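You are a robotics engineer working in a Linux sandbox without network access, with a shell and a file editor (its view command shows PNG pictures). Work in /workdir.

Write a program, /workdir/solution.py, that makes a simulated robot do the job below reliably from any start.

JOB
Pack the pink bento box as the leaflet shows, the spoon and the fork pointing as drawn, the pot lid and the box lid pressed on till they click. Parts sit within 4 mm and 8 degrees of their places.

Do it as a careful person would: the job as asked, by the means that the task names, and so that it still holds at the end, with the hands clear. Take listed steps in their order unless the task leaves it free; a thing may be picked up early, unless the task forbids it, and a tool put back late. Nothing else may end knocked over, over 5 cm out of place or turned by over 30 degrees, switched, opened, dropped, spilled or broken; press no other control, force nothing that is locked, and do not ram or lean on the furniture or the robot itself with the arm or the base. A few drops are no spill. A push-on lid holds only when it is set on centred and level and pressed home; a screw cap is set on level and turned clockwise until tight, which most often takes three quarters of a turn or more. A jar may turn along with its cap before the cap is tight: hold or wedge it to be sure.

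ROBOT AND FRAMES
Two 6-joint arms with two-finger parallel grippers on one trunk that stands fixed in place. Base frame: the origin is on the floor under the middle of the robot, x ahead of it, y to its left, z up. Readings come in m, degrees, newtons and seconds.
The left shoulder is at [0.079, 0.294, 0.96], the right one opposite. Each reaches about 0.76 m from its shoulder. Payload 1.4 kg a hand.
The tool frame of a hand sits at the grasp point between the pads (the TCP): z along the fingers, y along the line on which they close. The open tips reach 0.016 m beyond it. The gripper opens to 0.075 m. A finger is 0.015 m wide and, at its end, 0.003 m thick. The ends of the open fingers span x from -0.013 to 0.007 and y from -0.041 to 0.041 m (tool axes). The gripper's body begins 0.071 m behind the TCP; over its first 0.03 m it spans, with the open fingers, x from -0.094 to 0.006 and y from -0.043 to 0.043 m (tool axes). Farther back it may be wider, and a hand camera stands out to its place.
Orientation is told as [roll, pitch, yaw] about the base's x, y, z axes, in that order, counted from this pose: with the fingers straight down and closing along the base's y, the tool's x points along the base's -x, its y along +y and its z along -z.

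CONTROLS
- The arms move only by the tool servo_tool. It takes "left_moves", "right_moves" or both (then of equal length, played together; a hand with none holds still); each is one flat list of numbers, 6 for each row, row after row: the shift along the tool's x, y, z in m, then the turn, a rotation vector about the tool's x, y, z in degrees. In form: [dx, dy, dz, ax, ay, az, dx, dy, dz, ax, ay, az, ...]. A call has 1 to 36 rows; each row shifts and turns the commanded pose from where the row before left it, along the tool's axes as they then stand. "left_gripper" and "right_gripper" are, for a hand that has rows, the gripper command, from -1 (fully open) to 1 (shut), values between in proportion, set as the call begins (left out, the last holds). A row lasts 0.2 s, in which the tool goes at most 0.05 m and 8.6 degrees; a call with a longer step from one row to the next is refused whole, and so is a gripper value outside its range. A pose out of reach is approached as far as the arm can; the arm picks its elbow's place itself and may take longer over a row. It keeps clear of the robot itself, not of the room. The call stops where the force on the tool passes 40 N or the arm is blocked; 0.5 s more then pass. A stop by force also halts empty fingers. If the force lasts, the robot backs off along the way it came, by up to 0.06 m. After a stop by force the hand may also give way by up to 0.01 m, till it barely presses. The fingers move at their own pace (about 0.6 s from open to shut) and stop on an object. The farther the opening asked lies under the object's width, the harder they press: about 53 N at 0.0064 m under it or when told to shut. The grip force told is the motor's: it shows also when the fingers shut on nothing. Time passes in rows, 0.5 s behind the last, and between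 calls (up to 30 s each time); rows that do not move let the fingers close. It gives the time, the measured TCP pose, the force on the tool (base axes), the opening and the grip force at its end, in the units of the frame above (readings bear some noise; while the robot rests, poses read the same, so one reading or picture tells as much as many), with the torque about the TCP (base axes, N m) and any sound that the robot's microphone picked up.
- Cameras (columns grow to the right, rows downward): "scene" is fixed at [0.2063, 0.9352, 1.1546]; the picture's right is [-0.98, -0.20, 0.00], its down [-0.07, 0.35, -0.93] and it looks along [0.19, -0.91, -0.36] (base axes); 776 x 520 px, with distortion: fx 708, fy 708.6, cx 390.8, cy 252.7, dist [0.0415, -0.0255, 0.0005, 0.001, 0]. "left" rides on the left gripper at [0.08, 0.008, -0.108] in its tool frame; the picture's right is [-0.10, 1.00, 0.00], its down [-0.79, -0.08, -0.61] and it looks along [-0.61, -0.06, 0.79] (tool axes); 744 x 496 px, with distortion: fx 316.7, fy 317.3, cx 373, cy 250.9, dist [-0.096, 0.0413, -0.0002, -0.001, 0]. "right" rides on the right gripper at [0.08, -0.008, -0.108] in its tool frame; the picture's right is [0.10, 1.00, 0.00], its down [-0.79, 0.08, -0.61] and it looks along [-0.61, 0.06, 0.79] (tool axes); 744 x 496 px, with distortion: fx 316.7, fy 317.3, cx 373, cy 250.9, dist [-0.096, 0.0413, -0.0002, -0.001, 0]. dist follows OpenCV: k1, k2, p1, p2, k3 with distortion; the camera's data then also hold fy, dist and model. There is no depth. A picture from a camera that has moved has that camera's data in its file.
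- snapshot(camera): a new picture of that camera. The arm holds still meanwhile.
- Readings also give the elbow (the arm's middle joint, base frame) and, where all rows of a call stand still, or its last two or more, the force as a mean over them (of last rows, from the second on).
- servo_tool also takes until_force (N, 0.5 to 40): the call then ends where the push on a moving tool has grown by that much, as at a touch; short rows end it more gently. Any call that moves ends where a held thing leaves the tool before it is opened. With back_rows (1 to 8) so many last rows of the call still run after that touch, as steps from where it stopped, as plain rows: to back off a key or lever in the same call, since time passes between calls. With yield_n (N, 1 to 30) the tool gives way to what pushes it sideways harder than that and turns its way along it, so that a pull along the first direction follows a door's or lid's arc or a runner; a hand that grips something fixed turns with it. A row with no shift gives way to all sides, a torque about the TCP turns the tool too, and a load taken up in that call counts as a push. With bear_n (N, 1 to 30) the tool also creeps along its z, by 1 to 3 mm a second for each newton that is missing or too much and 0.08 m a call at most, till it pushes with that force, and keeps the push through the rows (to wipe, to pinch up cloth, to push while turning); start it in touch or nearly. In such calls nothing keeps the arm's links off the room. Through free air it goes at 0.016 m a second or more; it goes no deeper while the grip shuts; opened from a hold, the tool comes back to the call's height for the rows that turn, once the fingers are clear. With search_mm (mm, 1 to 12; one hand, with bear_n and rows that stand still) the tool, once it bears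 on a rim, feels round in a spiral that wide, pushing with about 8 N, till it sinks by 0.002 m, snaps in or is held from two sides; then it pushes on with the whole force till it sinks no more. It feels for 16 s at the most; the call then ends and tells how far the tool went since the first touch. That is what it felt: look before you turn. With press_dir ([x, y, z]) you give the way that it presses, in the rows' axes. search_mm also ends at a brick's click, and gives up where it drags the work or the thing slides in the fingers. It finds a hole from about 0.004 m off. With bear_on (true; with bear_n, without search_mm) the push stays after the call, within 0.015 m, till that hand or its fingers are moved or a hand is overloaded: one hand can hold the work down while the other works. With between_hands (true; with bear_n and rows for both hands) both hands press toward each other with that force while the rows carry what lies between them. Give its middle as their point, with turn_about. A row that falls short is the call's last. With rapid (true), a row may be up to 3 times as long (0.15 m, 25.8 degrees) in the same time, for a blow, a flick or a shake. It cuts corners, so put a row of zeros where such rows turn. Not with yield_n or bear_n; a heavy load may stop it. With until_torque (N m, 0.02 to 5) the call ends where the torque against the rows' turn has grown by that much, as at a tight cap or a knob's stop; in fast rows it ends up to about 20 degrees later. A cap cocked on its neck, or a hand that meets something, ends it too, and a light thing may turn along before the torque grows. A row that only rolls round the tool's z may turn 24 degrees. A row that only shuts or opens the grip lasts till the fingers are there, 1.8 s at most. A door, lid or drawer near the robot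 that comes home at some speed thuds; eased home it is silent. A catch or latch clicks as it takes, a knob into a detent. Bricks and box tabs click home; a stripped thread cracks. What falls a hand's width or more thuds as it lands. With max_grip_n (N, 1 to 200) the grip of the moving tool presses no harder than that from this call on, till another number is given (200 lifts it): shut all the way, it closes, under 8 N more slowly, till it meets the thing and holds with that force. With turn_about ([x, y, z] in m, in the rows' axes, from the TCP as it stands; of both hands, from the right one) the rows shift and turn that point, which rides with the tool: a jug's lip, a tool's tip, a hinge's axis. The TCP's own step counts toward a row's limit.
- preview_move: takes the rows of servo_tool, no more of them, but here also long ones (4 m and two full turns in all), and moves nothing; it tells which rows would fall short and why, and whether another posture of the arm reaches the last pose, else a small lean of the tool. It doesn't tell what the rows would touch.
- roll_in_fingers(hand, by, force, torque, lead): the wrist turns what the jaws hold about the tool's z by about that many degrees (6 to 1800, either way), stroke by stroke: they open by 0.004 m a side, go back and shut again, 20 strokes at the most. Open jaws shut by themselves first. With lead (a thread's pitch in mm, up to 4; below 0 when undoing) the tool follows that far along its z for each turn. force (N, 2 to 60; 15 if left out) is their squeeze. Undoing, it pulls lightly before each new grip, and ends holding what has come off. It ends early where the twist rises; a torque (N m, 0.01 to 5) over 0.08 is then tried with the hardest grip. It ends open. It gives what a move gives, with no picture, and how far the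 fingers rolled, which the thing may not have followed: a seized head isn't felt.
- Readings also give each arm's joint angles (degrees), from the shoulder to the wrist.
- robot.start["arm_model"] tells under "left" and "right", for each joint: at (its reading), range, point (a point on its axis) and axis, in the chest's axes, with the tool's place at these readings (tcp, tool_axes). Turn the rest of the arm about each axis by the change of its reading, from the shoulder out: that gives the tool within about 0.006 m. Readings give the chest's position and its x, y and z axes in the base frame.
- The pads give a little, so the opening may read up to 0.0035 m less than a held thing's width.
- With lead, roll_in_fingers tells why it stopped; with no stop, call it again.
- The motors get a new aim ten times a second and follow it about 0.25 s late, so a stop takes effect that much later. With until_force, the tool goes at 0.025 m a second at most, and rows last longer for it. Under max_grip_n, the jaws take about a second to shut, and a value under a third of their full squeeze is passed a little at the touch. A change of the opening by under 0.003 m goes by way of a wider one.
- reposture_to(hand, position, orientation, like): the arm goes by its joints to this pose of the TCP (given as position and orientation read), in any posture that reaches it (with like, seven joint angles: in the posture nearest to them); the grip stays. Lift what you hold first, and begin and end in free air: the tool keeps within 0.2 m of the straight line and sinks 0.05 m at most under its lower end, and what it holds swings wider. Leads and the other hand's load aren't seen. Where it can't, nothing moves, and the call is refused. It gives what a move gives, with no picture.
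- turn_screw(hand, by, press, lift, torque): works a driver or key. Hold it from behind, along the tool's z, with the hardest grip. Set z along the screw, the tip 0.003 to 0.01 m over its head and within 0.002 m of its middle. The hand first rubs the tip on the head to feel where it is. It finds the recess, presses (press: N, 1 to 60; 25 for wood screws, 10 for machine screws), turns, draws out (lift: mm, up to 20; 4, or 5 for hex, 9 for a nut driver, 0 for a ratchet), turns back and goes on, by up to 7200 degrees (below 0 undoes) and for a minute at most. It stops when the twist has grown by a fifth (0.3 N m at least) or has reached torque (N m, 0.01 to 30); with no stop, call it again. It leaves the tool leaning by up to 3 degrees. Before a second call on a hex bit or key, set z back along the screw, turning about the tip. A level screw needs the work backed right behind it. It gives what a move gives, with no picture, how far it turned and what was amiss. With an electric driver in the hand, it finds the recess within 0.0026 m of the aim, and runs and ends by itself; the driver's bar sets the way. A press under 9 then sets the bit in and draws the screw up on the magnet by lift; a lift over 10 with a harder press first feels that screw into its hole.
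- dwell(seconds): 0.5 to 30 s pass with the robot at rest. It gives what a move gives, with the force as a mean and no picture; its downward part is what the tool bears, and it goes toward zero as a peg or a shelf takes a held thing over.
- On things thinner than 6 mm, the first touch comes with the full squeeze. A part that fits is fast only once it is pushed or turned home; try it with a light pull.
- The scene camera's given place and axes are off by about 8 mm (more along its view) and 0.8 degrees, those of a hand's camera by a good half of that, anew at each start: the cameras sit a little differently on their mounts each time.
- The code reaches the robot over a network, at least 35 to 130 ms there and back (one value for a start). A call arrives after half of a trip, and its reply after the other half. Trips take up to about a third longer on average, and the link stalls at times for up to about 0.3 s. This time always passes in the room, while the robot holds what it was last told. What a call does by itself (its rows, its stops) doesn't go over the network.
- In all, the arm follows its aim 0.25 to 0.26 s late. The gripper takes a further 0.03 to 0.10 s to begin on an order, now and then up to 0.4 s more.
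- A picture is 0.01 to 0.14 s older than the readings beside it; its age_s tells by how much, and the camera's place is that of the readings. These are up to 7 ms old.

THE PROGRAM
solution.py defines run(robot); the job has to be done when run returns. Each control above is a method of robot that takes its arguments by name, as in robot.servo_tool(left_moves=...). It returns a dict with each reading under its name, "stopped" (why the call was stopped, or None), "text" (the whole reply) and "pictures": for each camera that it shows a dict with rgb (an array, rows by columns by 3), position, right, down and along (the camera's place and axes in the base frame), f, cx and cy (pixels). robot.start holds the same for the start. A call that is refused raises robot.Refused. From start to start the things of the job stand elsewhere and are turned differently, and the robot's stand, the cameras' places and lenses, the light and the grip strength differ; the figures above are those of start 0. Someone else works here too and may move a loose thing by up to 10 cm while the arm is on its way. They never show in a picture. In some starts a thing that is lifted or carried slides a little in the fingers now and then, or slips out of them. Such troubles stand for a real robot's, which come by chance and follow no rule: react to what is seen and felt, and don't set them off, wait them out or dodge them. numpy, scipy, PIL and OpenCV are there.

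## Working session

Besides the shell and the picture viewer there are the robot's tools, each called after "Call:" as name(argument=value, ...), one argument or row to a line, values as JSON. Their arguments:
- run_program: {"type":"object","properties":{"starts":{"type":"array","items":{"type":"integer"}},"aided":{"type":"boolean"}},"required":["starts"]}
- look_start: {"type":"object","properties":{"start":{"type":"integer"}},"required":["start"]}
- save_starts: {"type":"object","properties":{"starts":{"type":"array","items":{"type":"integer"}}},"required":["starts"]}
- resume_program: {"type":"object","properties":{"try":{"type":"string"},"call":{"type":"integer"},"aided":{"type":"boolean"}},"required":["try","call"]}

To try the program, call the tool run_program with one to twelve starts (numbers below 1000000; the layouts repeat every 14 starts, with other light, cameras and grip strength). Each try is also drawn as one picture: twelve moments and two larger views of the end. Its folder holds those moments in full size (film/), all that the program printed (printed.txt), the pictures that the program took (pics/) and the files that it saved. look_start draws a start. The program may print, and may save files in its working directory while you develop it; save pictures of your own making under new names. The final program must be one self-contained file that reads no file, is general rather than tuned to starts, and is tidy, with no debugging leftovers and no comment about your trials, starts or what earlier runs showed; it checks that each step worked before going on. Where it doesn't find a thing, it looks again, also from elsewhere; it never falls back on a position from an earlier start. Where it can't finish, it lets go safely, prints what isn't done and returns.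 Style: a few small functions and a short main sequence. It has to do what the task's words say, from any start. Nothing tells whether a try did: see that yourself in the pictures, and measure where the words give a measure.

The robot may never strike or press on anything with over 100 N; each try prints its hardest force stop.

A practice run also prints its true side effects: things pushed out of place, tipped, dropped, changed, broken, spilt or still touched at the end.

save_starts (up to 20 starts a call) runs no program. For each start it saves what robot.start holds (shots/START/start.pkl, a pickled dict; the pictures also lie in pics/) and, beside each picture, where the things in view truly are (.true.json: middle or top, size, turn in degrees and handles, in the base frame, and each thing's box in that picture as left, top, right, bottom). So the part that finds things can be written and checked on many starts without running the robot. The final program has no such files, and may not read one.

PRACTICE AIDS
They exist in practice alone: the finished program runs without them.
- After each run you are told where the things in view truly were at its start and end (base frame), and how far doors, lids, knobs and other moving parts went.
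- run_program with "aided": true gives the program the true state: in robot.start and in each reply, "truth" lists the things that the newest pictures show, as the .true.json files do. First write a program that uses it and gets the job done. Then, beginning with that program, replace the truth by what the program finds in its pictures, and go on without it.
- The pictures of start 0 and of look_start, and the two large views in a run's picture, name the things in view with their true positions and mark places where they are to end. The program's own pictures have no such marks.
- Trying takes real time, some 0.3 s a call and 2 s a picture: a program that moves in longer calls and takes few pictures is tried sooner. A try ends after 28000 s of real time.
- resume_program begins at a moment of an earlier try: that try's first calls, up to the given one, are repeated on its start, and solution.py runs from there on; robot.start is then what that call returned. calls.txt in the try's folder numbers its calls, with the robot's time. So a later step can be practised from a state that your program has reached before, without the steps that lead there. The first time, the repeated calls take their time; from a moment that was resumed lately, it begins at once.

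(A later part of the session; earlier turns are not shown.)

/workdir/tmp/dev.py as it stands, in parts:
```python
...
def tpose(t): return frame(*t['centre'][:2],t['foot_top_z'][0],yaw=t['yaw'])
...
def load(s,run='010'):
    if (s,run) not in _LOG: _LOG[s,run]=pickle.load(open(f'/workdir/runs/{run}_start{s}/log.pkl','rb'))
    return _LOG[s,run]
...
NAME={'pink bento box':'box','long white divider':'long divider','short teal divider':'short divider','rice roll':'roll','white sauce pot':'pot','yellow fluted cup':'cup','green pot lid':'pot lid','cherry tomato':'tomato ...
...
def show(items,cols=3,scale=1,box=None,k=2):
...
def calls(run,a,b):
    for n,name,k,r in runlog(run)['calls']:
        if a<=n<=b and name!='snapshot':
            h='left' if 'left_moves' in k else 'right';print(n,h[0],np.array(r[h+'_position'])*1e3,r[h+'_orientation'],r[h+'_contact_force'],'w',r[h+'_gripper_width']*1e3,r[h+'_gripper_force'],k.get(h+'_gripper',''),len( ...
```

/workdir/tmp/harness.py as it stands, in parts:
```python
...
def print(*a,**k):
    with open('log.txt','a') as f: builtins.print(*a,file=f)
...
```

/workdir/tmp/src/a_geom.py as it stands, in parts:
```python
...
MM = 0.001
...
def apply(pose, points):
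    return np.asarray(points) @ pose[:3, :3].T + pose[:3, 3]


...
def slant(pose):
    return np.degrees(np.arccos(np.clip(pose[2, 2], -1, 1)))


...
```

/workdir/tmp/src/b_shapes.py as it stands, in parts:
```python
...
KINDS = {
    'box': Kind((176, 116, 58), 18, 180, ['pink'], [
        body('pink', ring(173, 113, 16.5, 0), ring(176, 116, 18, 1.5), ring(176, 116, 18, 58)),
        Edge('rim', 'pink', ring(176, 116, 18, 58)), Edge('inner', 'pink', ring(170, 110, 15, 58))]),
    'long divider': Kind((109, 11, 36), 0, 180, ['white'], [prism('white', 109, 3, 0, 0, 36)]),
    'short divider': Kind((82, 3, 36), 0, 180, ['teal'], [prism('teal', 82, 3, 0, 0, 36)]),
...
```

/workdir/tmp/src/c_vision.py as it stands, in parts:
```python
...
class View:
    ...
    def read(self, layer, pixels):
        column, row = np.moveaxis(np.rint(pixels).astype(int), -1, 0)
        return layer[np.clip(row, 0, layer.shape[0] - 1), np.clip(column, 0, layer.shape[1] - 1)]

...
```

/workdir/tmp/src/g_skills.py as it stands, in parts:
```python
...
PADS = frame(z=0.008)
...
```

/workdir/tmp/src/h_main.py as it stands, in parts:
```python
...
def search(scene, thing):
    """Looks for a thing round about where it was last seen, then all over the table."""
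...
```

View /workdir/tmp/m0.png

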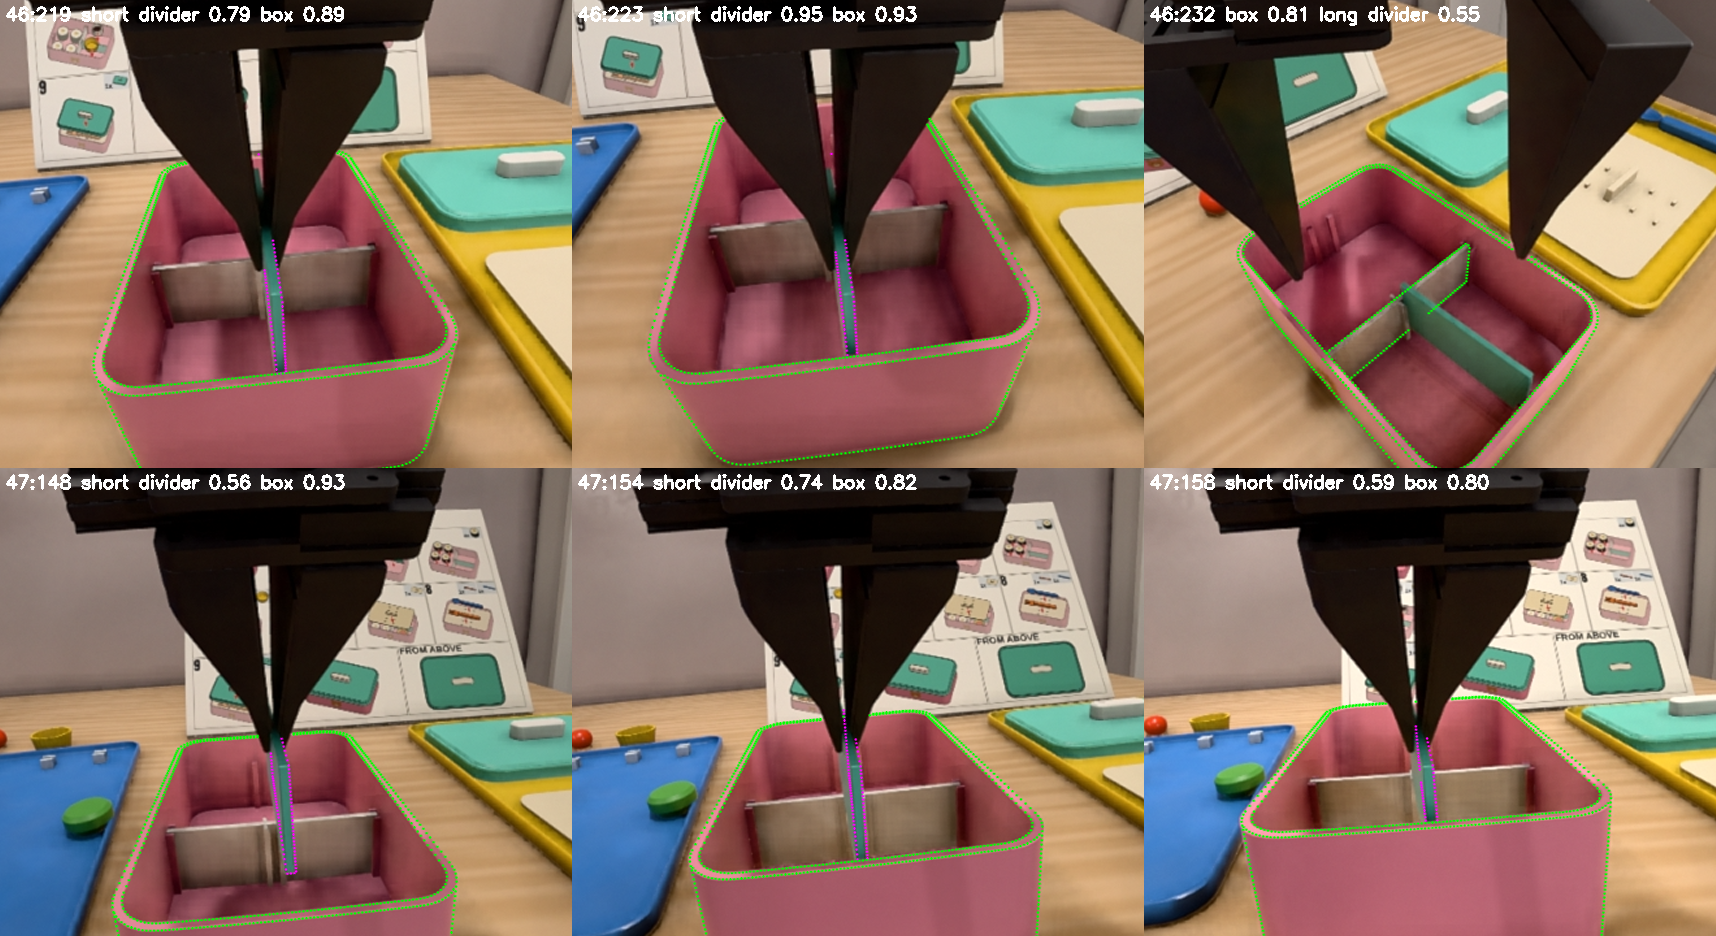

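```bash
cd /workdir/tmp && cat > q7.py <<'E'
from dev import *
import sys,os,re
# in-hand estimate against truth relative to the box, before and after each update
for d in sorted(sum([glob.glob(f'/workdir/runs/{r}_*') for r in sys.argv[1:]],[])):
    L=pickle.load(open(d+'/log.pkl','rb'));log=open(d+'/log.txt').read()
    for s in L['shots']:
        c=s.get('carry')
        if not c or c['box'] is None: continue
        m=re.search(rf"\[{s['n']}\] look (\S+) \[(.*?)\] SLID",log)
        if not m: continue
        T=[t for t in s['truth'] if NAME.get(t['name'])==c['name']];B=[t for t in s['truth'] if NAME.get(t['name'])=='box']
        if not T or not B: continue
        tool=c['guess']@inv(PADS);h=KINDS[c['name']].size[2]/2*MM
        est=[apply(inv(c['box'])@tool@H,[0,0,h]) for H in (c['held0'],c['held'])]
        t=min(T,key=lambda t:norm(np.array(t['centre'])-apply(c['box'],est[1])));tru=apply(inv(tpose(B[0])),t['centre'])
        print(d[-11:],s['n'],c['name'],m.group(1),'before',((est[0]-tru)*1e3).round(1),'after',((est[1]-tru)*1e3).round(1),'turn',m.group(2).split()[4],'slant %.0f %.0f true %d'%(*[slant(inv(c['box'])@tool@H) for H in (c['held0'],c['held'])],t['tilt']))
E
python q7.py 022 024 026
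```

```text
022_start29 183 long divider 0.72,0.90,0.89/0.56 before [ 1.7 -3.1 -5.9] after [-0.8  1.3  0.9] turn 0.2 slant 3 3 true 2
022_start30 163 roll 0.20,0.59,0.43/0.98 before [ 0.4  0.4 -4.1] after [ 0.2 -0.1  1.6] turn -0.4 slant 6 6 true 6
022_start33 353 long divider 0.74,0.93,0.93/0.52 before [ 2.2 -6.  -3.4] after [ 0.1 -1.7  3.5] turn -0.0 slant 1 1 true 1
022_start33 1203 deck 0.71,0.84,0.84/0.70 before [0.2 0.2 1.6] after [0.9 0.2 1.6] turn -0.1 slant 0 0 true 0
024_start35 121 long divider 0.41,0.50,0.53/0.39 before [-0.4  1.6  0.9] after [0.1 3.  8.7] turn -0.6 slant 1 0 true 1
024_start36 132 long divider 0.81,0.96,0.96/0.42 before [-0.5  0.5 -6.4] after [-1.6  3.4 -1.2] turn -0.0 slant 1 1 true 1
024_start36 173 short divider 0.45,0.57,0.56/0.59 before [-1.7  1.  -0.4] after [-2.1  1.1 -1.5] turn 0.2 slant 1 1 true 0
024_start37 225 roll 0.15,0.57,0.37/0.94 before [ 0.8  0.8 -2.8] after [-0.6  0.3  2.1] turn -0.5 slant 7 7 true 7
024_start37 359 roll 0.24,0.50,0.33/0.99 before [ 2.4  1.7 -6.4] after [0.7 0.6 1.1] turn -1.2 slant 1 2 true 3
024_start37 416 cup 0.49,0.73,0.73/1.00 before [-0.6 -2.5 -3.4] after [-0.7 -0.1  0. ] turn -0.4 slant 1 1 true 1
026_start42 172 short divider 0.67,0.86,0.83/0.59 before [-1.9  0.1  0.1] after [-3.2  0.8 -6.3] turn 0.7 slant 1 1 true 1
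026_start42 503 fork 0.59,0.71,0.77/0.74 before [-0.6 -0.1 -1. ] after [ 0.3 -0.  -0.2] turn 0.4 slant 1 1 true 1
026_start43 396 cup 0.52,0.68,0.68/0.99 before [-0.5 -1.8 -3.4] after [-0.5  0.8  0.6] turn -1.0 slant 1 2 true 2
026_start44 346 pot lid 0.37,0.43,0.51/0.92 before [ 0.5 -0.3  0.9] after [-1.9 13.7 -1.3] turn 4.8 slant 1 4 true 1
026_start44 353 pot lid 0.40,0.64,0.68/1.00 before [-1.9 14.4 -0.9] after [0.3 0.5 0.3] turn -1.9 slant 0 2 true 1
026_start46 219 short divider 0.79,0.88,0.91/0.60 before [-2.8  0.9 -0.5] after [-8.5  1.  -1.4] turn -7.8 slant 0 8 true 1
026_start47 148 short divider 0.56,0.68,0.66/0.77 before [-1.4  0.8 -3.8] after [-6.7  2.3 -3.7] turn -0.3 slant 2 2 true 1
026_start47 438 roll 0.20,0.53,0.42/0.95 before [ 1.6  0.3 -6. ] after [-1.3  0.  -0.9] turn 0.4 slant 1 1 true 3
026_start47 575 cup 0.48,0.36,0.69/1.00 before [-0.6 -3.1 -0.6] after [-0.4 -0.6 -0.1] turn 13.4 slant 1 13 true 14
026_start47 586 cup 0.26,0.30,0.62/1.00 before [-0.7 -4.   0.2] after [-0.6 -2.3 -0. ] turn 15.6 slant 1 16 true 15
026_start47 597 cup 0.33,0.53,0.63/1.00 before [-0.2 -5.7 -0.9] after [-0.8  2.5  3.3] turn 6.2 slant 1 6 true 15
026_start47 680 cup 0.05,0.56,0.66/0.43 before [ -4.6  -0.7 -12. ] after [-3.9  0.4 -3.2] turn -1.0 slant 0 1 true 15
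026_start48 83 long divider 0.54,0.56,0.82/0.18 before [ 0.2  0.7 -1.6] after [ 1.2  8.8 10.1] turn -20.8 slant 0 21 true 1
026_start48 94 long divider 0.67,0.72,0.84/0.26 before [ 0.8 11.5  6.8] after [ 0.1  3.8 -3.3] turn 16.4 slant 1 17 true 21
026_start48 143 short divider 0.71,0.84,0.80/0.59 before [-1.2  1.2 -0.6] after [-5.7  1.2 -4.8] turn 0.1 slant 1 1 true 1
```

```bash
cd /workdir && awk "/== step 5 /,/== step 8 /" runs/026_start43/log.txt | grep -v "fit box" | cut -c1-330
```

```text
== step 5 roll call 264 t=411 cpu=123
  plan roll left 0.8 [537. 308. 783.   1.  30.   8.] b90 -> 2.5 [462.  64. 783.  10.  30.   7.] b80 
   [267] fit roll 0.84/1.00 moved [2.3 0.7 -0.2 0.1 0.7 1.0] true [2.8 1.3 -0.2 0.1 0.7 0.0] tilt 0
   [271] fit roll 0.84/1.00 moved [-0.5 0.1 0.3 -0.0 0.5 3.1] true [2.3 1.3 0.1 0.1 1.2 0.0] tilt 0
   [274] gripped w 34.0 slid [-0.5 0.0 -0.9 -0.0 -0.1 0.0]
   [278] look 0.67,0.67,0.44/0.98 [2.6 0.5 -1.5 -0.1 0.4 0.0] true [6.4 1.4 67.0] yaw -0.0 tilt 1 off [6.7 1.2 68.7 0.4 -0.7 -0.3] F [0.5 0.2 1.0] w 34.0
   [279] go z64.0 x3.0 off [2.5 -0.4 64.1 0.1 -0.1 -0.0] F [-0.6 0.8 0.5] w 34.0
   [280] go z44.5 x3.0 off [2.6 -0.1 44.8 0.1 -0.1 0.1] F [-0.9 -0.7 1.1] w 34.0
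   [281] go z25.0 x3.0 off [2.0 -0.3 26.0 0.0 0.2 0.2] F [0.5 -0.8 -0.3] w 34.0
   [282] look 0.44,0.44,0.49/0.98 [-0.2 -0.1 0.4 0.1 0.8 -0.0] true [2.4 0.4 25.0] yaw -0.0 tilt 2 off [2.0 -0.1 25.7 0.7 -0.5 0.1] F [0.5 -0.8 -0.3] w 34.0
   [283] go z19.0 x1.5 off [1.1 -0.3 18.4 0.0 -0.1 0.0] F [0.7 0.7 0.5] w 34.0
   [284] go z13.0 off [-0.1 -0.8 12.2 0.0 -0.1 0.0] F [1.2 -0.4 -0.3] w 34.0
   [285] go z8.0 off [0.2 0.3 8.6 -0.0 0.0 0.1] F [1.2 -0.5 0.6] w 34.0
   [286] goT z2.0 off [0.1 -0.1 2.3 0.1 0.2 0.1] F [0.5 -0.8 0.1] w 34.0
   [287] before release true [-0.6 -1.6 1.0] yaw -0.0 tilt 2 off [0.1 -0.1 2.3 0.1 0.2 0.1] F [0.5 -0.8 0.1] w 34.0
   [293] INSPECT l roll 0.54/0.76 [1.0 0.8]=[1.4 0.6 0.0]; roll 0.48/0.78 [1.1 0.1]=[2.4 0.4 0.0]; roll 0.69/0.92 [-1.0 0.4]=[-0.6 0.6 0.0]; roll 0.39/0.66 -=[-0.6 -2.6 0.0]
   [296] INSPECT r roll 0.58/0.75 [1.0 0.3]=[1.4 0.6 0.0]; roll 0.56/0.78 [2.1 -0.5]=[2.4 0.4 0.0]; roll 0.60/0.67 [-1.5 0.1]=[-0.6 0.6 0.0]; roll 0.47/0.94 [-1.0 -3.7]=[-0.6 -2.6 0.0]
  SHIFT roll [-1.0 -3.7]
   [306] gripped w 32.7 slid [1.7 0.0 6.6 0.0 -0.8 0.0]
   [307] go z5.0 x-1.7 y-2.6 off [-0.8 -2.3 3.0 -0.1 -0.2 -0.2] F [-0.3 -1.2 -1.3] w 32.7
   [308] look 0.34,0.33,0.33/0.63 [0.0 0.0 -0.0 0.0 -0.0 0.0] true [-0.1 -2.7 1.2] yaw -0.0 tilt 0 off [0.4 -3.9 1.4 -0.1 -0.4 1.2] F [-0.3 -1.2 -1.3] w 32.7
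   [309] go z4.0 off [-0.0 -1.2 2.2 -0.0 -0.1 0.3] F [0.6 -1.3 -0.1] w 32.7
   [310] goT z2.0 off [0.2 -1.3 1.2 -0.1 -0.2 0.1] F [1.2 -1.5 0.9] w 32.7
   [311] goT z2.0 off [-0.8 -1.8 1.6 -0.1 -0.0 0.0] F [-0.5 -0.4 -1.3] w 32.7
   [312] go z6.0 off [-0.1 -2.0 5.4 -0.2 -0.2 0.0] F [2.0 -1.9 -0.6] w 32.7
   [313] goT z2.0 off [-0.0 -0.2 2.8 0.1 0.1 0.0] F [-0.4 0.3 0.3] w 32.7
   [314] before release true [-2.1 -1.7 4.2] yaw -0.0 tilt 0 off [-0.0 -0.2 2.8 0.1 0.1 0.0] F [-0.4 0.3 0.3] w 32.7
   [320] INSPECT l roll 0.54/0.77 [1.1 0.6]=[0.9 0.2 0.0]; roll 0.48/0.79 [1.1 -0.1]=[1.9 0.0 0.0]; roll 0.66/0.92 [-1.1 0.4]=[-1.1 0.5 0.0]; roll 0.42/0.67 [-2.3 -1.5]=[-2.1 -1.7 0.0]
  END roll [-2.1 -1.7 0.0] yaw -0.0 tilt 0
== step 6 pot call 319 t=497 cpu=140
  plan pot left 1.0 [296. 354. 770.   0.  -0.   0.] b120 -> 0.6 [410. 150. 770.  -0.  -0.   0.] b82 STOP
   [322] fit pot 0.99/1.00 moved [3.7 0.8 4.7 0.1 -0.7 0.4] true [-0.6 0.9 4.7 0.1 -0.7 0.0] tilt 0
   [326] fit pot 0.98/1.00 moved [0.8 -0.8 -0.7 0.0 -0.5 -0.4] true [0.1 0.1 4.0 0.1 -1.1 0.0] tilt 0
   [329] gripped w 30.7 slid [1.4 0.0 0.6 0.0 0.4 0.0]
   [333] look 0.85,0.85,0.85/0.95 [-0.4 0.1 -0.7 -0.0 -0.4 -0.0] true [-0.1 -2.3 2.9 -0.4 -0.4 -0.0] tilt 1 off [1.9 -1.3 32.9 -0.4 -0.4 -0.0] F [0.4 0.6 0.9] w 30.7
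   [334] go z25.0 x0.0 off [-0.5 -0.2 24.6 -0.1 -0.2 -0.0] F [-0.4 1.3 0.7] w 30.7
   [335] go z25.0 x0.0 off [-1.1 2.2 24.5 0.0 0.2 0.2] F [-3.0 0.1 -0.4] w 30.7
   [336] go z25.0 x0.0 off [0.8 -0.6 26.6 0.0 0.1 0.1] F [-1.9 1.1 -0.3] w 30.7
   [337] look 0.84,0.85,0.84/0.95 [-0.0 -0.0 0.1 -0.0 -0.1 0.0] true [-1.2 -2.6 3.6 0.1 0.0 -0.0] tilt 2 off [0.9 -0.6 26.6 0.1 0.0 0.1] F [-1.9 1.1 -0.3] w 30.7
   [338] go z19.0 x0.0 off [0.8 0.5 18.8 -0.1 -0.1 -0.1] F [-0.4 -0.2 0.1] w 30.7
   [339] go z13.0 off [-0.3 -1.1 11.6 0.2 -0.2 0.2] F [0.5 0.9 0.7] w 30.7
   [340] go z8.0 off [2.3 -0.4 9.0 -0.2 -0.5 -0.0] F [0.4 -1.0 1.3] w 30.7
   [341] goT z2.0 off [-1.1 -0.4 2.5 0.1 0.0 -0.2] F [0.3 -0.7 3.1] w 30.7
   [342] goT z2.0 off [-1.3 0.7 2.7 0.2 0.3 0.2] F [-1.7 -0.7 0.9] w 30.7
   [343] go z6.0 off [-3.0 1.9 4.7 0.3 0.7 -0.1] F [-1.0 0.2 -1.2] w 30.7
   [344] goT z2.0 off [-2.7 0.3 2.8 0.2 0.5 0.1] F [-0.4 0.2 3.3] w 30.7
   [345] goT z2.0 off [1.8 -0.7 3.8 0.1 -0.2 -0.0] F [2.2 -0.5 0.7] w 30.7
   [346] go z6.0 off [0.4 -0.6 4.4 -0.1 0.2 -0.0] F [2.4 -0.6 -1.4] w 30.7
   [347] goT z2.0 off [-0.4 -0.8 3.0 0.2 0.1 -0.1] F [0.8 -0.5 2.9] w 30.7
  plan pot left 0.1 [410. 155. 771. -90.  25.   0.] b101 -> 1.1 [363.  17. 777. -90.  26.  -0.] b97 
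   [353] fit pot 0.89/1.00 moved [2.3 3.0 3.5 -0.8 0.1 0.3] true [2.3 1.0 3.5 -0.8 0.1 0.0] tilt 0
   [357] fit pot 0.55/1.00 moved [0.2 -1.8 -2.0 -0.7 -0.1 0.3] true [2.5 -0.8 1.5 -1.5 0.0 -0.0] tilt 0
   [357] fit pot 0.55/1.00 moved [-2.2 -6.2 -1.7 -1.1 -0.1 0.3] true [2.6 -0.2 1.8 -1.1 -0.1 -0.0] tilt 0
   [357] fit pot 0.01/0.81 moved [4.9 5.9 -1.4 -0.0 0.0 0.1] true [-127.7 39.6 2.2 -0.0 0.0 -0.0] tilt 0
   [357] fit pot 0.46/1.00 moved [-10.7 -4.1 -2.9 -0.1 0.0 -1.7] true [-142.2 -42.4 0.6 -0.1 0.0 -0.0] tilt 0
   [360] gripped w 30.9 slid [0.7 0.0 0.7 0.0 0.2 0.0]
   [364] look 0.58,0.56,0.58/0.96 [-1.3 -0.0 -1.0 0.1 -0.5 -0.1] true [0.1 4.5 70.0] yaw 0.0 tilt 0 off [0.9 4.8 70.6 1.1 0.3 -0.1] F [-0.7 0.5 1.1] w 30.9
   [365] go z64.0 x0.0 off [0.4 -0.5 65.0 -0.3 0.3 -0.1] F [0.1 -0.5 0.6] w 30.9
   [366] go z44.5 x0.0 off [1.2 -1.0 44.3 -0.2 0.2 0.1] F [-0.5 0.2 1.8] w 30.9
   [367] go z25.0 x0.0 off [-1.6 -0.8 24.9 -0.1 0.1 -0.2] F [-0.8 -0.3 0.0] w 30.9
   [368] look 0.40,0.41,0.43/0.88 [0.0 0.0 0.0 -0.0 -0.0 0.0] true [-1.8 -0.6 24.0] yaw 0.0 tilt 2 off [-1.2 -0.9 25.1 0.0 0.0 -0.2] F [-0.8 -0.3 0.0] w 30.9
   [369] go z19.0 x0.0 off [0.5 -0.1 18.6 0.1 0.1 0.1] F [-0.2 1.3 0.3] w 30.9
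   [370] go z13.0 off [-1.0 0.7 12.7 0.2 0.2 0.1] F [-1.5 1.0 0.9] w 30.9
   [371] go z8.0 off [0.7 -1.0 6.9 -0.2 -0.4 -0.1] F [-0.7 0.0 0.1] w 30.9
   [372] goT z2.0 off [-0.8 0.1 3.5 -0.1 -0.1 0.2] F [-0.8 0.7 0.0] w 30.9
   [373] goT z2.0 off [-1.4 0.7 3.5 0.1 0.1 0.0] F [-0.5 -0.4 -0.3] w 30.9
   [374] go z6.0 off [-0.7 -0.5 4.7 -0.1 -0.1 0.1] F [0.8 -0.3 -1.6] w 30.9
   [375] goT z2.0 off [-1.3 1.2 4.1 0.1 0.2 0.0] F [0.5 0.5 0.7] w 30.9
   [376] goT z2.0 off [-0.4 -1.0 1.3 0.0 0.1 0.1] F [1.3 -0.5 1.4] w 30.9
   [377] before release true [-0.8 -1.6 0.0] yaw 0.0 tilt 2 off [-0.4 -1.0 1.3 0.0 0.1 0.1] F [1.3 -0.5 1.4] w 30.9
   [383] INSPECT l roll 0.54/0.76 [1.1 0.5]=[1.9 0.2 0.0]; roll 0.49/0.78 [0.9 -0.7]=[2.9 0.1 0.0]; roll 0.72/0.92 [-1.0 0.4]=[-0.1 0.5 0.0]; roll 0.63/0.72 [-2.4 -1.6]=[-1.1 -1.7 0.0]; pot 0.84/0.93 [-0.6 -1.5]=[-0.8 -0.6 0.0]
  END pot [-0.8 -0.6 0.0] yaw -0.0 tilt 0
== step 7 cup call 382 t=579 cpu=150
  plan cup left 0.3 [462. 557. 773.  20.  10.   0.] b58 -> 2.6 [365.  71. 777. -90.  11.   0.] b94 
   [385] fit cup 0.97/1.00 moved [0.9 0.7 1.0 0.1 0.0 -0.4] true [-1.1 0.5 1.0 0.1 0.0 -0.0] tilt 0
   [389] fit cup 0.93/1.00 moved [0.1 0.1 -0.2 0.3 0.3 0.0] true [-1.0 0.6 0.8 0.3 0.3 0.0] tilt 0
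   [392] gripped w 41.9 slid [1.1 0.0 1.2 0.0 0.2 0.0]
   [396] look 0.52,0.68,0.68/0.99 [-2.9 -0.0 -3.6 -0.2 -1.0 0.0] SLID true [-2.8 1.0 71.0] yaw 0.0 tilt 2 off [-3.6 2.0 71.7 1.1 1.3 1.3] F [1.1 -0.6 1.1] w 41.9
   [397] go z64.0 x0.0 off [0.2 -1.6 63.4 -0.2 -0.4 0.1] F [-0.2 0.5 0.2] w 41.9
   [398] go z44.5 x0.0 off [-0.9 -0.3 44.5 0.0 0.0 0.1] F [0.9 0.2 0.8] w 41.9
   [399] go z25.0 x0.0 off [-0.9 0.5 25.4 0.1 0.1 0.0] F [1.5 -0.9 1.1] w 41.9
   [400] look 0.64,0.64,0.64/0.81 [0.1 0.0 -0.1 -0.2 0.2 0.0] true [0.2 0.1 25.0] yaw 0.0 tilt 1 off [-0.8 0.0 25.2 -0.1 0.5 0.1] F [1.5 -0.9 1.1] w 41.9
   [401] go z19.0 x0.0 off [0.6 -0.9 17.7 -0.3 -0.0 -0.2] F [-1.0 0.9 1.5] w 41.9
   [402] go z13.0 off [-0.8 0.2 13.7 0.1 0.2 -0.1] F [0.4 0.1 0.0] w 41.9
   [403] go z8.0 off [0.7 -0.4 8.3 -0.0 0.3 -0.1] F [-0.4 -0.8 0.8] w 41.9
   [404] goT z2.0 off [1.5 -1.4 2.3 -0.3 -0.2 -0.1] F [-1.5 1.2 0.1] w 41.9
   [405] goT z2.0 off [0.0 -0.5 3.2 -0.1 -0.1 0.2] F [-0.6 1.0 0.3] w 41.9
   [406] before release true [1.2 0.1 3.0] yaw 0.0 tilt 1 off [0.0 -0.5 3.2 -0.1 -0.1 0.2] F [-0.6 1.0 0.3] w 41.9
   [412] INSPECT l roll 0.51/0.77 [0.8 1.0]=[1.9 0.2 0.0]; roll 0.51/0.79 [0.9 -0.3]=[2.9 0.1 0.0]; roll 0.69/0.92 [-1.1 0.1]=[-0.1 0.5 0.0]; roll 0.62/0.72 [-2.9 -1.7]=[-1.1 -1.7 0.0]; pot 0.85/0.93 [-0.9 -1.3]=[-0.8 -0.6 0.0]; cup 0.95/1.00 [0.6 -0.9]=[1.2 0.1 0.0]
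  SHIFT roll [-2.9 -1.7]
   [421] gripped w 33.5 slid [0.7 0.0 0.3 -0.0 0.1 0.0]
   [422] go z5.0 x-3.0 y-1.4 off [-2.3 -2.6 2.3 -0.2 -0.2 -0.0] F [0.5 -0.4 -1.4] w 33.5
   [423] look 0.29,0.13,0.28/0.73 [0.0 0.0 -0.0 -0.0 0.0 0.0] true [-0.1 -3.7 1.1] yaw -0.0 tilt 1 off [-3.0 -2.6 0.7 -0.1 -0.3 0.0] F [0.5 -0.4 -1.4] w 33.5
   [424] go z4.0 off [-1.3 0.9 5.1 0.2 0.0 0.2] F [1.3 -1.3 -1.4] w 33.5
   [425] goT z2.0 off [-1.7 1.2 3.6 0.1 0.2 -0.2] F [1.6 -1.6 -0.7] w 33.5
   [426] goT z2.0 off [0.7 -0.7 1.3 0.0 0.0 0.1] F [2.1 -1.0 -0.9] w 33.5
   [427] before release true [3.9 -1.6 2.1] yaw -0.0 tilt 1 off [0.7 -0.7 1.3 0.0 0.0 0.1] F [2.1 -1.0 -0.9] w 33.5
   [433] INSPECT l roll 0.52/0.76 [0.6 1.1]=[1.9 0.2 0.0]; roll 0.44/0.78 [1.0 0.0]=[2.9 -0.9 0.0]; roll 0.68/0.91 [-1.0 0.1]=[-0.1 -0.5 0.0]; roll 0.46/0.66 [1.9 -1.9]=[3.9 -1.6 0.0]; pot 0.86/0.93 [-0.8 -1.1]=[-0.8 -0.6 0.0]; cup 0.95/1.00 [0.6 -0.8]=[1.2 0.1 0.0]
  END cup [1.2 0.1 0.0] yaw 0.0 tilt 0
== step 8 pot lid call 432 t=650 cpu=164
```

```bash
cd /workdir/tmp && cat > q6.py <<'E'
from dev import *
calls('026_start45',108,118)
show([('026_start45',101),('026_start45',105),('026_start45',118)],3,1,(60,0,680,496))
E
python q6.py; cd ..; grep -h "INSPECT . [a-z]* divider" runs/02[46]*/log.txt | cut -c1-100 | awk '{print $3,$4,$6,$7,$8,$9,$10,$11,$12}' | sort -k2,2 -k3,3 | head -70
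```

```text
108 l [413.2 146.  792.3] [4.7, -51.1, 42.5] [-0.4, 0.9, 0.1] w 1.9 37.1  2 
109 l [415.2 145.  785.8] [3.3, -50.9, 43.3] [-0.8, 0.3, 2.3] w 1.9 36.8  2 
110 l [415.1 145.5 786. ] [3.3, -50.9, 43.5] [0.1, 0.6, 0.0] w 1.9 36.5  2 
111 l [415.9 144.5 787.9] [2.6, -50.8, 44.1] [-0.3, 0.0, -1.1] w 1.9 37.2  2 
112 l [413.4 145.5 786.1] [4.5, -50.7, 42.6] [-1.6, 1.2, 0.2] w 1.9 36.5  2 
113 l [413.5 146.2 786.4] [4.7, -50.6, 42.5] [-0.2, 0.4, 0.1] w 1.9 36.8  2 
114 l [413.4 146.5 786.4] [4.9, -50.6, 42.3] [-0.2, -0.4, -0.8] w 8.1 0.3 0.76 2 
115 l [403.  138.4 800.8] [5.2, -50.5, 42.0] [0.3, 0.6, -0.1] w 8.1 0.1  3 
116 l [403.3 138.2 846.5] [5.2, -50.5, 42.0] [0.0, 0.8, -0.3] w 8.1 0.2  3 
117 l [351.1 209.4 864.2] [3.5, -20.2, 45.5] [-0.2, -0.3, 1.0] w 25.5 0.1 0.33333333333333337 9 
l long 0.59/0.86 [-0.6 -0.6]=[0.0 0.0 0.0]  
l long 0.63/0.87 [-0.0 -1.5]=[0.0 -1.0 0.0]  
l long 0.64/0.87 [-0.1 -0.9]=[0.0 0.0 0.0]  
l long 0.65/0.85 [0.1 -1.1]=[1.0 -1.0 0.0]  
l long 0.67/0.84 [-0.6 -0.8]=[-1.0 -0.0 0.0]  
l long 0.68/0.87 [-0.8 -1.1]=[-1.0 0.0 0.0]  
l long 0.69/0.86 [-0.6 -0.8]=[-1.0 0.0 0.0]  
l long 0.70/0.87 [-0.4 -0.3]=[0.0 0.0 0.0]  
l long 0.71/0.87 [-0.5 -0.6]=[0.0 1.0 0.0]  
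l long 0.72/0.85 [-0.3 -0.8]=[0.0 0.0 0.0]  
l long 0.72/0.87 [-0.8 -0.9]=[-1.0 0.0 0.0]  
l long 0.77/0.83 [-0.2 -1.3]=[-0.0 -1.0 0.0]  
l long 0.88/0.84 [-0.1 -2.0]=[1.0 -1.0 0.0]  
l short 0.38/0.85 -=[-11.3 2.4 -1.0]   
r short 0.44/0.80 [-0.0 -0.6]=[-11.3 2.4 -1.0]  
l short 0.50/0.91 [-0.5 0.5]=[-0.3 1.0 0.0]  
l short 0.51/0.91 [-1.3 -0.6]=[-1.3 -0.5 0.0]  
l short 0.52/0.80 [-0.0 7.6]=[-1.3 0.5 12.0]  
l short 0.56/0.83 [0.2 -0.5]=[-0.3 -0.0 0.0]  
l short 0.56/0.84 [0.6 0.3]=[0.7 0.2 0.0]  
l short 0.58/0.91 [-1.3 0.1]=[-0.3 1.0 0.0]  
l short 0.59/0.91 [-1.1 -0.5]=[-0.3 -0.5 0.0]  
l short 0.60/0.91 [-1.1 -0.6]=[-0.3 0.0 0.0]  
l short 0.68/0.83 [0.3 -0.8]=[0.7 -1.2 0.0]  
l short 0.70/0.91 [-1.3 0.4]=[-1.3 0.3 0.0]  
l short 0.72/0.81 [-0.1 -0.6]=[0.7 0.0 0.0]  
l short 0.80/0.90 [-1.7 0.3]=[-1.3 0.0 0.0]  
```

View /workdir/tmp/m0.png

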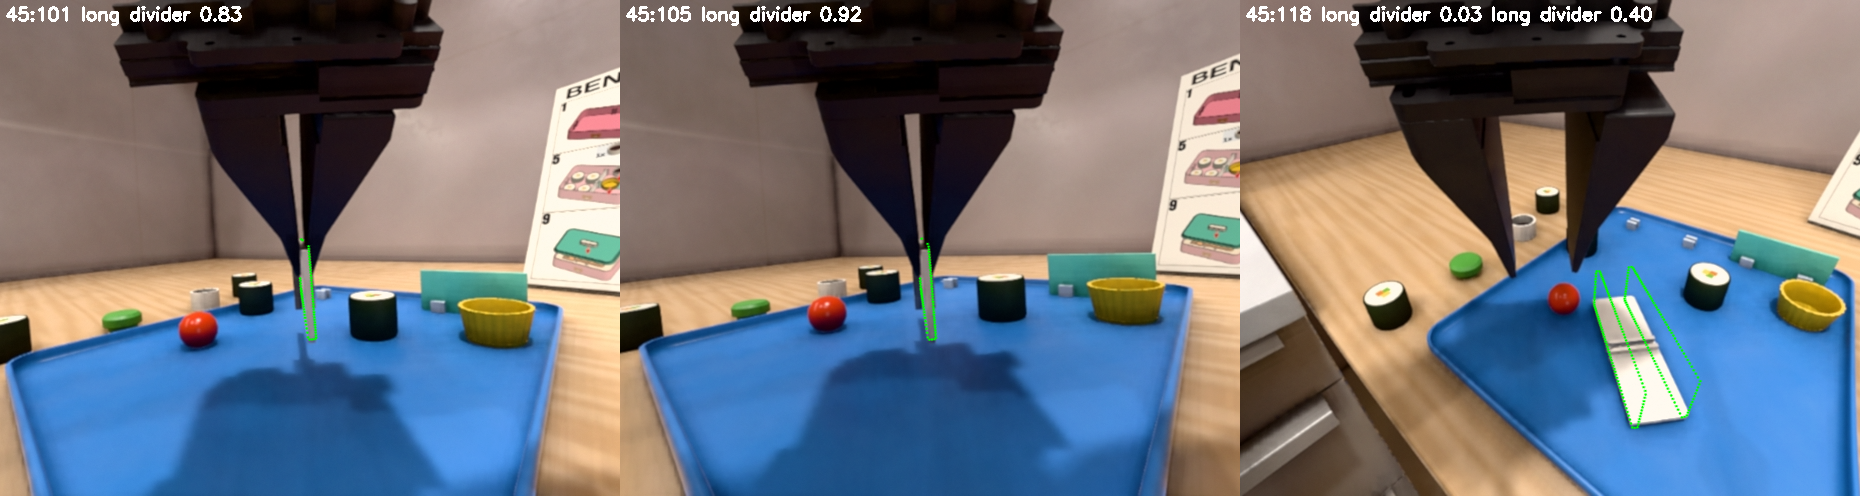

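```bash
cd /workdir/tmp && cat > ../solution.py <<'E'
import pickle
def run(robot):
    L=pickle.load(open('/workdir/runs/026_start45/log.pkl','rb'))
    def tell(tag):
        r=robot.snapshot(camera='left');robot.snapshot(camera='scene')
        print(tag,[(t['centre'],t['tilt'],t['yaw'],t['foot_top_z']) for t in r['truth'] if 'long' in t['name']],r['left_position'],r['left_gripper_width'])
    tell('start')
    for n,name,k,r in L['calls']:
        if 113<=n<=117:
            getattr(robot,name)(**k);tell(n)
E
sed -n 108,120p ../runs/026_start45/calls.txt | cut -c1-150
```

```text
108 192.8 s servo_tool
109 193.8 s servo_tool
110 194.9 s servo_tool
111 195.9 s servo_tool
112 196.9 s servo_tool
113 198.0 s servo_tool
114 199.8 s servo_tool
115 201.0 s servo_tool
116 202.2 s servo_tool
117 205.7 s servo_tool
118 205.8 s snapshot
119 207.6 s servo_tool
120 207.7 s snapshot
```

Call:
resume_program(
  try="026_start45",
  call=112,
  aided=true,
)

```text
start 45: the program crashed; ended at 197 s after 2 calls; force stops 0; side effects: bento long is still touched; picture: runs/027_start45/film.png
truly, at the start (base frame, m): pink bento box middle [0.501, -0.09, 0.774], turned 147.0 degrees; long white divider middle [0.669, 0.192, 0.763], turned -99.0 degrees; short teal divider middle [0.586, 0.117, 0.767], turned -90.0 degrees; rice roll middle [0.506, 0.292, 0.763], turned -135.0 degrees; rice roll middle [0.568, 0.394, 0.759], turned 82.0 degrees; rice roll middle [0.506, 0.161, 0.763], turned 174.0 degrees; rice roll middle [0.322, 0.362, 0.759], turned 5.0 degrees; yellow fluted cup middle [0.534, 0.088, 0.76], turned -55.0 degrees; cherry tomato middle [0.341, -0.141, 0.757], turned 115.0 degrees; white sauce pot middle [0.495, 0.371, 0.755], turned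 -154.0 degrees; cream cutlery deck middle [0.398, -0.317, 0.757], turned -90.0 degrees; blue baby spoon middle [0.398, -0.443, 0.755], turned -180.0 degrees; orange baby fork middle [0.634, -0.481, 0.751], turned -159.0 degrees; green pot lid middle [0.405, 0.364, 0.753], turned -154.0 degrees; teal bento lid middle [0.544, -0.317, 0.762], turned -90.0 degrees; blue tray middle [0.471, 0.185, 0.752], turned -90.0 degrees
truly, at the end (base frame, m): pink bento box middle [0.414, -0.055, 0.774], turned -180.0 degrees; long white divider middle [0.431, 0.166, 0.768], turned 46.0 degrees; short teal divider middle [0.586, 0.117, 0.767], turned -90.0 degrees; rice roll middle [0.506, 0.292, 0.763], turned -135.0 degrees; rice roll middle [0.568, 0.394, 0.759], turned 82.0 degrees; rice roll middle [0.506, 0.161, 0.763], turned 174.0 degrees; rice roll middle [0.322, 0.362, 0.759], turned 5.0 degrees; yellow fluted cup middle [0.534, 0.088, 0.76], turned -55.0 degrees; cherry tomato middle [0.421, 0.25, 0.761], turned -145.0 degrees; white sauce pot middle [0.495, 0.371, 0.755], turned -154.0 degrees; cream cutlery deck middle [0.398, -0.317, 0.757], turned -90.0 degrees; blue baby spoon middle [0.398, -0.443, 0.755], turned -180.0 degrees; orange baby fork middle [0.634, -0.481, 0.751], turned -159.0 degrees; green pot lid middle [0.405, 0.364, 0.753], turned -154.0 degrees; teal bento lid middle [0.544, -0.317, 0.762], turned -90.0 degrees; blue tray middle [0.471, 0.185, 0.752], turned -90.0 degrees
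Traceback (most recent call last):
  File "solution.py", line 7, in run
    tell('start')
    ~~~~^^^^^^^^^
  File "solution.py", line 6, in tell
    print(tag,[(t['centre'],t['tilt'],t['yaw'],t['foot_top_z']) for t in r['truth'] if 'long' in t['name']],r['left_position'],r['left_gripper_width'])
                                                                                                            ~^^^^^^^^^^^^^^^^^
KeyError: 'left_position'
```

```bash
cd /workdir && sed -i "s/,r\['left_position'\],r\['left_gripper_width'\])/)/" solution.py
```

```text
(no output)
```

Call:
resume_program(
  try="026_start45",
  call=112,
  aided=true,
)

```text
start 45: the program ran to its end; ended at 207 s after 17 calls; force stops 0; side effects: none; picture: runs/028_start45/film.png
truly, at the start (base frame, m): pink bento box middle [0.501, -0.09, 0.774], turned 147.0 degrees; long white divider middle [0.669, 0.192, 0.763], turned -99.0 degrees; short teal divider middle [0.586, 0.117, 0.767], turned -90.0 degrees; rice roll middle [0.506, 0.292, 0.763], turned -135.0 degrees; rice roll middle [0.568, 0.394, 0.759], turned 82.0 degrees; rice roll middle [0.506, 0.161, 0.763], turned 174.0 degrees; rice roll middle [0.322, 0.362, 0.759], turned 5.0 degrees; yellow fluted cup middle [0.534, 0.088, 0.76], turned -55.0 degrees; cherry tomato middle [0.341, -0.141, 0.757], turned 115.0 degrees; white sauce pot middle [0.495, 0.371, 0.755], turned -154.0 degrees; cream cutlery deck middle [0.398, -0.317, 0.757], turned -90.0 degrees; blue baby spoon middle [0.398, -0.443, 0.755], turned -180.0 degrees; orange baby fork middle [0.634, -0.481, 0.751], turned -159.0 degrees; green pot lid middle [0.405, 0.364, 0.753], turned -154.0 degrees; teal bento lid middle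 [0.544, -0.317, 0.762], turned -90.0 degrees; blue tray middle [0.471, 0.185, 0.752], turned -90.0 degrees
truly, at the end (base frame, m): pink bento box middle [0.414, -0.055, 0.774], turned -180.0 degrees; long white divider middle [0.431, 0.166, 0.767], turned 46.0 degrees; short teal divider middle [0.586, 0.117, 0.767], turned -90.0 degrees; rice roll middle [0.506, 0.292, 0.763], turned -135.0 degrees; rice roll middle [0.568, 0.394, 0.759], turned 82.0 degrees; rice roll middle [0.506, 0.161, 0.763], turned 174.0 degrees; rice roll middle [0.322, 0.362, 0.759], turned 5.0 degrees; yellow fluted cup middle [0.534, 0.088, 0.76], turned -55.0 degrees; cherry tomato middle [0.421, 0.25, 0.761], turned -145.0 degrees; white sauce pot middle [0.495, 0.371, 0.755], turned -154.0 degrees; cream cutlery deck middle [0.398, -0.317, 0.757], turned -90.0 degrees; blue baby spoon middle [0.398, -0.443, 0.755], turned -180.0 degrees; orange baby fork middle [0.634, -0.481, 0.751], turned -159.0 degrees; green pot lid middle [0.405, 0.364, 0.753], turned -154.0 degrees; teal bento lid middle [0.544, -0.317, 0.762], turned -90.0 degrees; blue tray middle [0.471, 0.185, 0.752], turned -90.0 degrees
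start [([0.431, 0.166, 0.768], 1, 46.0, [0.749, 0.787])]
113 [([0.431, 0.166, 0.768], 1, 46.0, [0.749, 0.787])]
114 [([0.431, 0.166, 0.767], 0, 46.0, [0.749, 0.785])]
115 [([0.43, 0.167, 0.767], 3, 46.0, [0.749, 0.785])]
116 [([0.431, 0.166, 0.767], 0, 46.0, [0.749, 0.785])]
117 [([0.431, 0.166, 0.767], 0, 46.0, [0.749, 0.785])]
```

```bash
cd /workdir && awk "/== step 6 /,/== step 7 /" runs/026_start48/log.txt | cut -c1-250 | tail -22; awk "/== step 10 /,/== step 11 /" runs/026_start48/log.txt | cut -c1-250 | head -24
```

```text
== step 6 pot call 291 t=462 cpu=130
  plan pot left 1.0 [655. 190. 771. -11.  35.   0.] b41 -> 3.0 [367. -87. 776. -90.  35.  -0.] b79 
   [296] fit pot 0.91/1.00 moved [2.7 -0.2 -1.5 -0.2 -0.6 -0.4] true [-2.2 1.1 -1.5 -0.2 -0.6 -0.0] tilt 0
   [300] fit pot 0.66/1.00 moved [2.6 -1.3 -2.6 -0.2 -0.2 0.3] true [0.4 -0.2 -4.1 -0.4 -0.8 0.0] tilt 0
   [303] gripped w 31.2 slid [-0.3 0.0 0.6 0.0 -0.2 0.0]
   [307] fit box 0.93/0.40 moved [0.7 2.8 0.6 1.1 -0.2 -0.5] true [1.6 3.3 1.7 0.7 -0.4 -0.4] tilt 0
   [307] look 0.57,0.57,0.55/1.00 [-0.5 -0.1 -3.5 0.1 0.9 -0.1] true [-2.3 -3.3 73.0] yaw 0.0 tilt 3 off [-2.9 -3.0 74.2 -1.8 1.0 0.8] F [0.6 0.1 0.6] w 31.2
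   [308] go z64.0 x0.0 off [0.8 0.3 66.2 -0.1 0.2 -0.5] F [0.0 -0.4 0.8] w 31.2
   [309] go z44.5 x0.0 off [0.7 1.0 45.6 0.1 0.0 0.1] F [0.4 0.5 0.9] w 31.2
   [310] go z25.0 x0.0 off [0.4 0.2 25.6 0.2 0.2 -0.3] F [-0.5 0.2 0.8] w 31.2
   [311] fit box 0.60/0.57 moved [-2.1 -2.2 0.1 -0.0 -0.2 0.0] true [-0.5 1.1 1.9 0.6 -0.5 -0.4] tilt 0
   [311] look 0.57,0.58,0.58/0.88 [-1.2 0.0 1.7 -0.1 -0.5 0.0] true [2.7 0.7 25.0] yaw 0.0 tilt 1 off [2.5 4.5 24.8 0.7 0.4 -0.4] F [-0.5 0.2 0.8] w 31.2
   [312] go z19.0 x0.0 off [0.3 -1.9 18.2 -0.2 -0.2 0.0] F [-2.4 2.7 1.0] w 31.2
   [313] go z13.0 off [-0.3 0.2 12.7 0.1 -0.1 0.2] F [0.5 -1.1 0.6] w 31.2
   [314] go z8.0 off [-1.5 1.1 9.7 0.4 0.4 -0.1] F [0.1 -1.0 0.7] w 31.2
   [315] goT z2.0 off [1.1 -0.1 0.3 -0.1 -0.2 -0.0] F [-0.3 0.6 0.2] w 31.2
   [316] goT z2.0 off [-0.7 -0.5 1.5 -0.0 -0.1 0.1] F [-0.9 0.7 -0.4] w 31.2
   [317] before release true [-1.3 -4.3 1.0] yaw 0.0 tilt 1 off [-0.7 -0.5 1.5 -0.0 -0.1 0.1] F [-0.9 0.7 -0.4] w 31.2
   [323] fit box 0.86/0.93 moved [1.7 -1.8 -2.4 0.1 0.1 0.3] true [1.2 -0.7 -0.5 0.7 -0.5 -0.1] tilt 0
   [323] INSPECT l roll 0.48/0.72 [2.6 0.7]=[2.4 0.6 0.0]; roll 0.57/0.83 [-1.3 1.7]=[-0.6 1.4 0.0]; roll 0.63/1.00 [-1.8 -0.6]=[-1.6 -0.4 0.0]; roll 0.71/0.73 [0.2 1.0]=[0.4 1.4 0.0]; pot 0.90/0.88 [-1.0 -4.6]=[-1.3 -5.3 0.0]
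  END pot [-1.3 -5.3 0.0] yaw 0.0 tilt 0
== step 7 cup call 322 t=513 cpu=135
== step 10 deck call 411 t=644 cpu=148
  plan deck right 0.1 [ 396. -316.  771.  -90.   20.    0.] b103 -> 0.6 [406. -64. 807.  -0.  19.  -1.] b86 
   [415] fit deck 1.00/0.61 moved [1.5 -2.4 1.9 0.3 0.2 0.1] true [-1.4 -0.6 1.9 0.3 0.2 0.1] tilt 0
   [419] fit deck 1.00/0.57 moved [0.8 -0.9 -0.2 0.0 0.2 0.1] true [-0.6 -1.4 1.7 0.4 0.3 0.2] tilt 0
   [422] gripped w 5.0 slid [-0.8 0.0 -1.4 -0.0 0.0 -0.0]
   [426] fit box 0.81/0.32 moved [-6.7 -0.0 0.4 -1.2 -0.3 1.1] true [-4.7 0.1 0.1 -0.5 -0.8 1.0] tilt 0
   [426] look 0.80,0.80,0.81/0.61 [0.2 -0.1 -0.6 0.1 -0.1 -0.0] true [3.0 127.0 45.0] yaw -1.0 tilt 1 off [10.4 128.5 50.2 1.7 0.4 -1.8] F [2.1 0.4 0.3] w 5.0
   [427] go z49.0 off [1.1 -1.6 51.1 0.2 -0.2 0.2] F [1.6 0.3 -0.2] w 5.0
   [428] fit box 0.00/0.00 moved [0.0 0.0 -0.0 -0.0 -0.0 0.0] true [-4.7 0.1 0.1 -0.5 -0.8 1.0] tilt 0
   [428] look 0.68,0.67,0.67/0.61 [-0.0 -0.2 -0.1 -0.2 -0.0 0.0] true [-6.0 -1.0 46.0] yaw 1.0 tilt 1 off [1.1 -1.4 51.2 -0.0 -0.2 0.3] F [1.6 0.3 -0.2] w 5.0
   [429] go x-3.5 y-3.5 z43.0 r-7.0 p5.0 off [-4.6 -6.0 43.5 -7.0 5.2 0.9] F [2.5 1.7 -0.3] w 5.0
   [430] go x-3.5 y-3.5 z35.0 r-7.0 p5.0 off [-3.6 -3.4 33.6 -7.1 5.0 0.2] F [-0.5 1.1 -0.1] w 5.0
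   [431] goT x-3.5 y-3.5 z22.0 r-7.0 p5.0 off [-3.1 -4.8 21.5 -6.9 5.1 0.6] F [0.4 0.0 0.5] w 5.0
   [432] goT x3.0 y3.0 z21.0 r-7.0 p5.0 off [1.4 -0.1 22.0 -7.2 5.1 0.6] F [1.8 2.7 -0.8] w 5.0
   [433] goT x4.5 y4.5 z15.0 r-3.5 p2.5 off [2.8 -0.3 20.9 -4.7 3.1 0.4] F [-2.5 -1.3 1.6] w 5.0
   [434] goT x6.0 y6.0 z9.0 r-0.0 p0.0 off [1.8 0.1 19.0 -0.6 1.7 0.1] F [-3.1 -1.6 2.2] w 5.0
   [435] goT z-3.0 x1.8 y0.1 off [-9.6 -4.1 15.5 -1.0 3.1 -0.4] F [-5.7 -2.1 7.6] w 5.0
Trying again: the deck does not go in.
   [439] fit box 0.92/0.28 moved [-8.6 -2.3 1.0 0.3 0.7 -1.3] true [-1.3 1.6 1.0 -0.2 -0.1 -0.3] tilt 0
   [439] look 0.78,0.78,0.78/0.58 [1.4 0.2 3.8 0.3 -0.6 -0.0] true [2.0 125.0 45.0] yaw 1.0 tilt 0 off [1.9 124.9 47.3 -0.0 0.2 1.0] F [0.3 1.2 0.7] w 4.9
   [440] go z49.0 off [2.1 0.9 46.5 -0.3 -0.3 0.0] F [-2.2 -1.3 -1.2] w 4.9
   [441] fit box 0.00/0.00 moved [-0.0 0.0 0.0 0.0 0.0 0.0] true [-1.3 1.6 1.0 -0.2 -0.1 -0.3] tilt 0
   [441] look 0.90,0.93,0.93/0.60 [-0.4 -0.0 0.2 -0.0 0.1 0.0] true [0.0 3.0 44.0] yaw 0.0 tilt 1 off [1.7 0.9 46.5 -0.4 -0.4 0.0] F [-2.2 -1.3 -1.2] w 4.9
   [442] go x-3.5 y-3.5 z43.0 r-7.0 p5.0 off [-4.6 -4.6 45.1 -7.1 5.0 0.3] F [1.5 2.2 -0.8] w 4.9
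```

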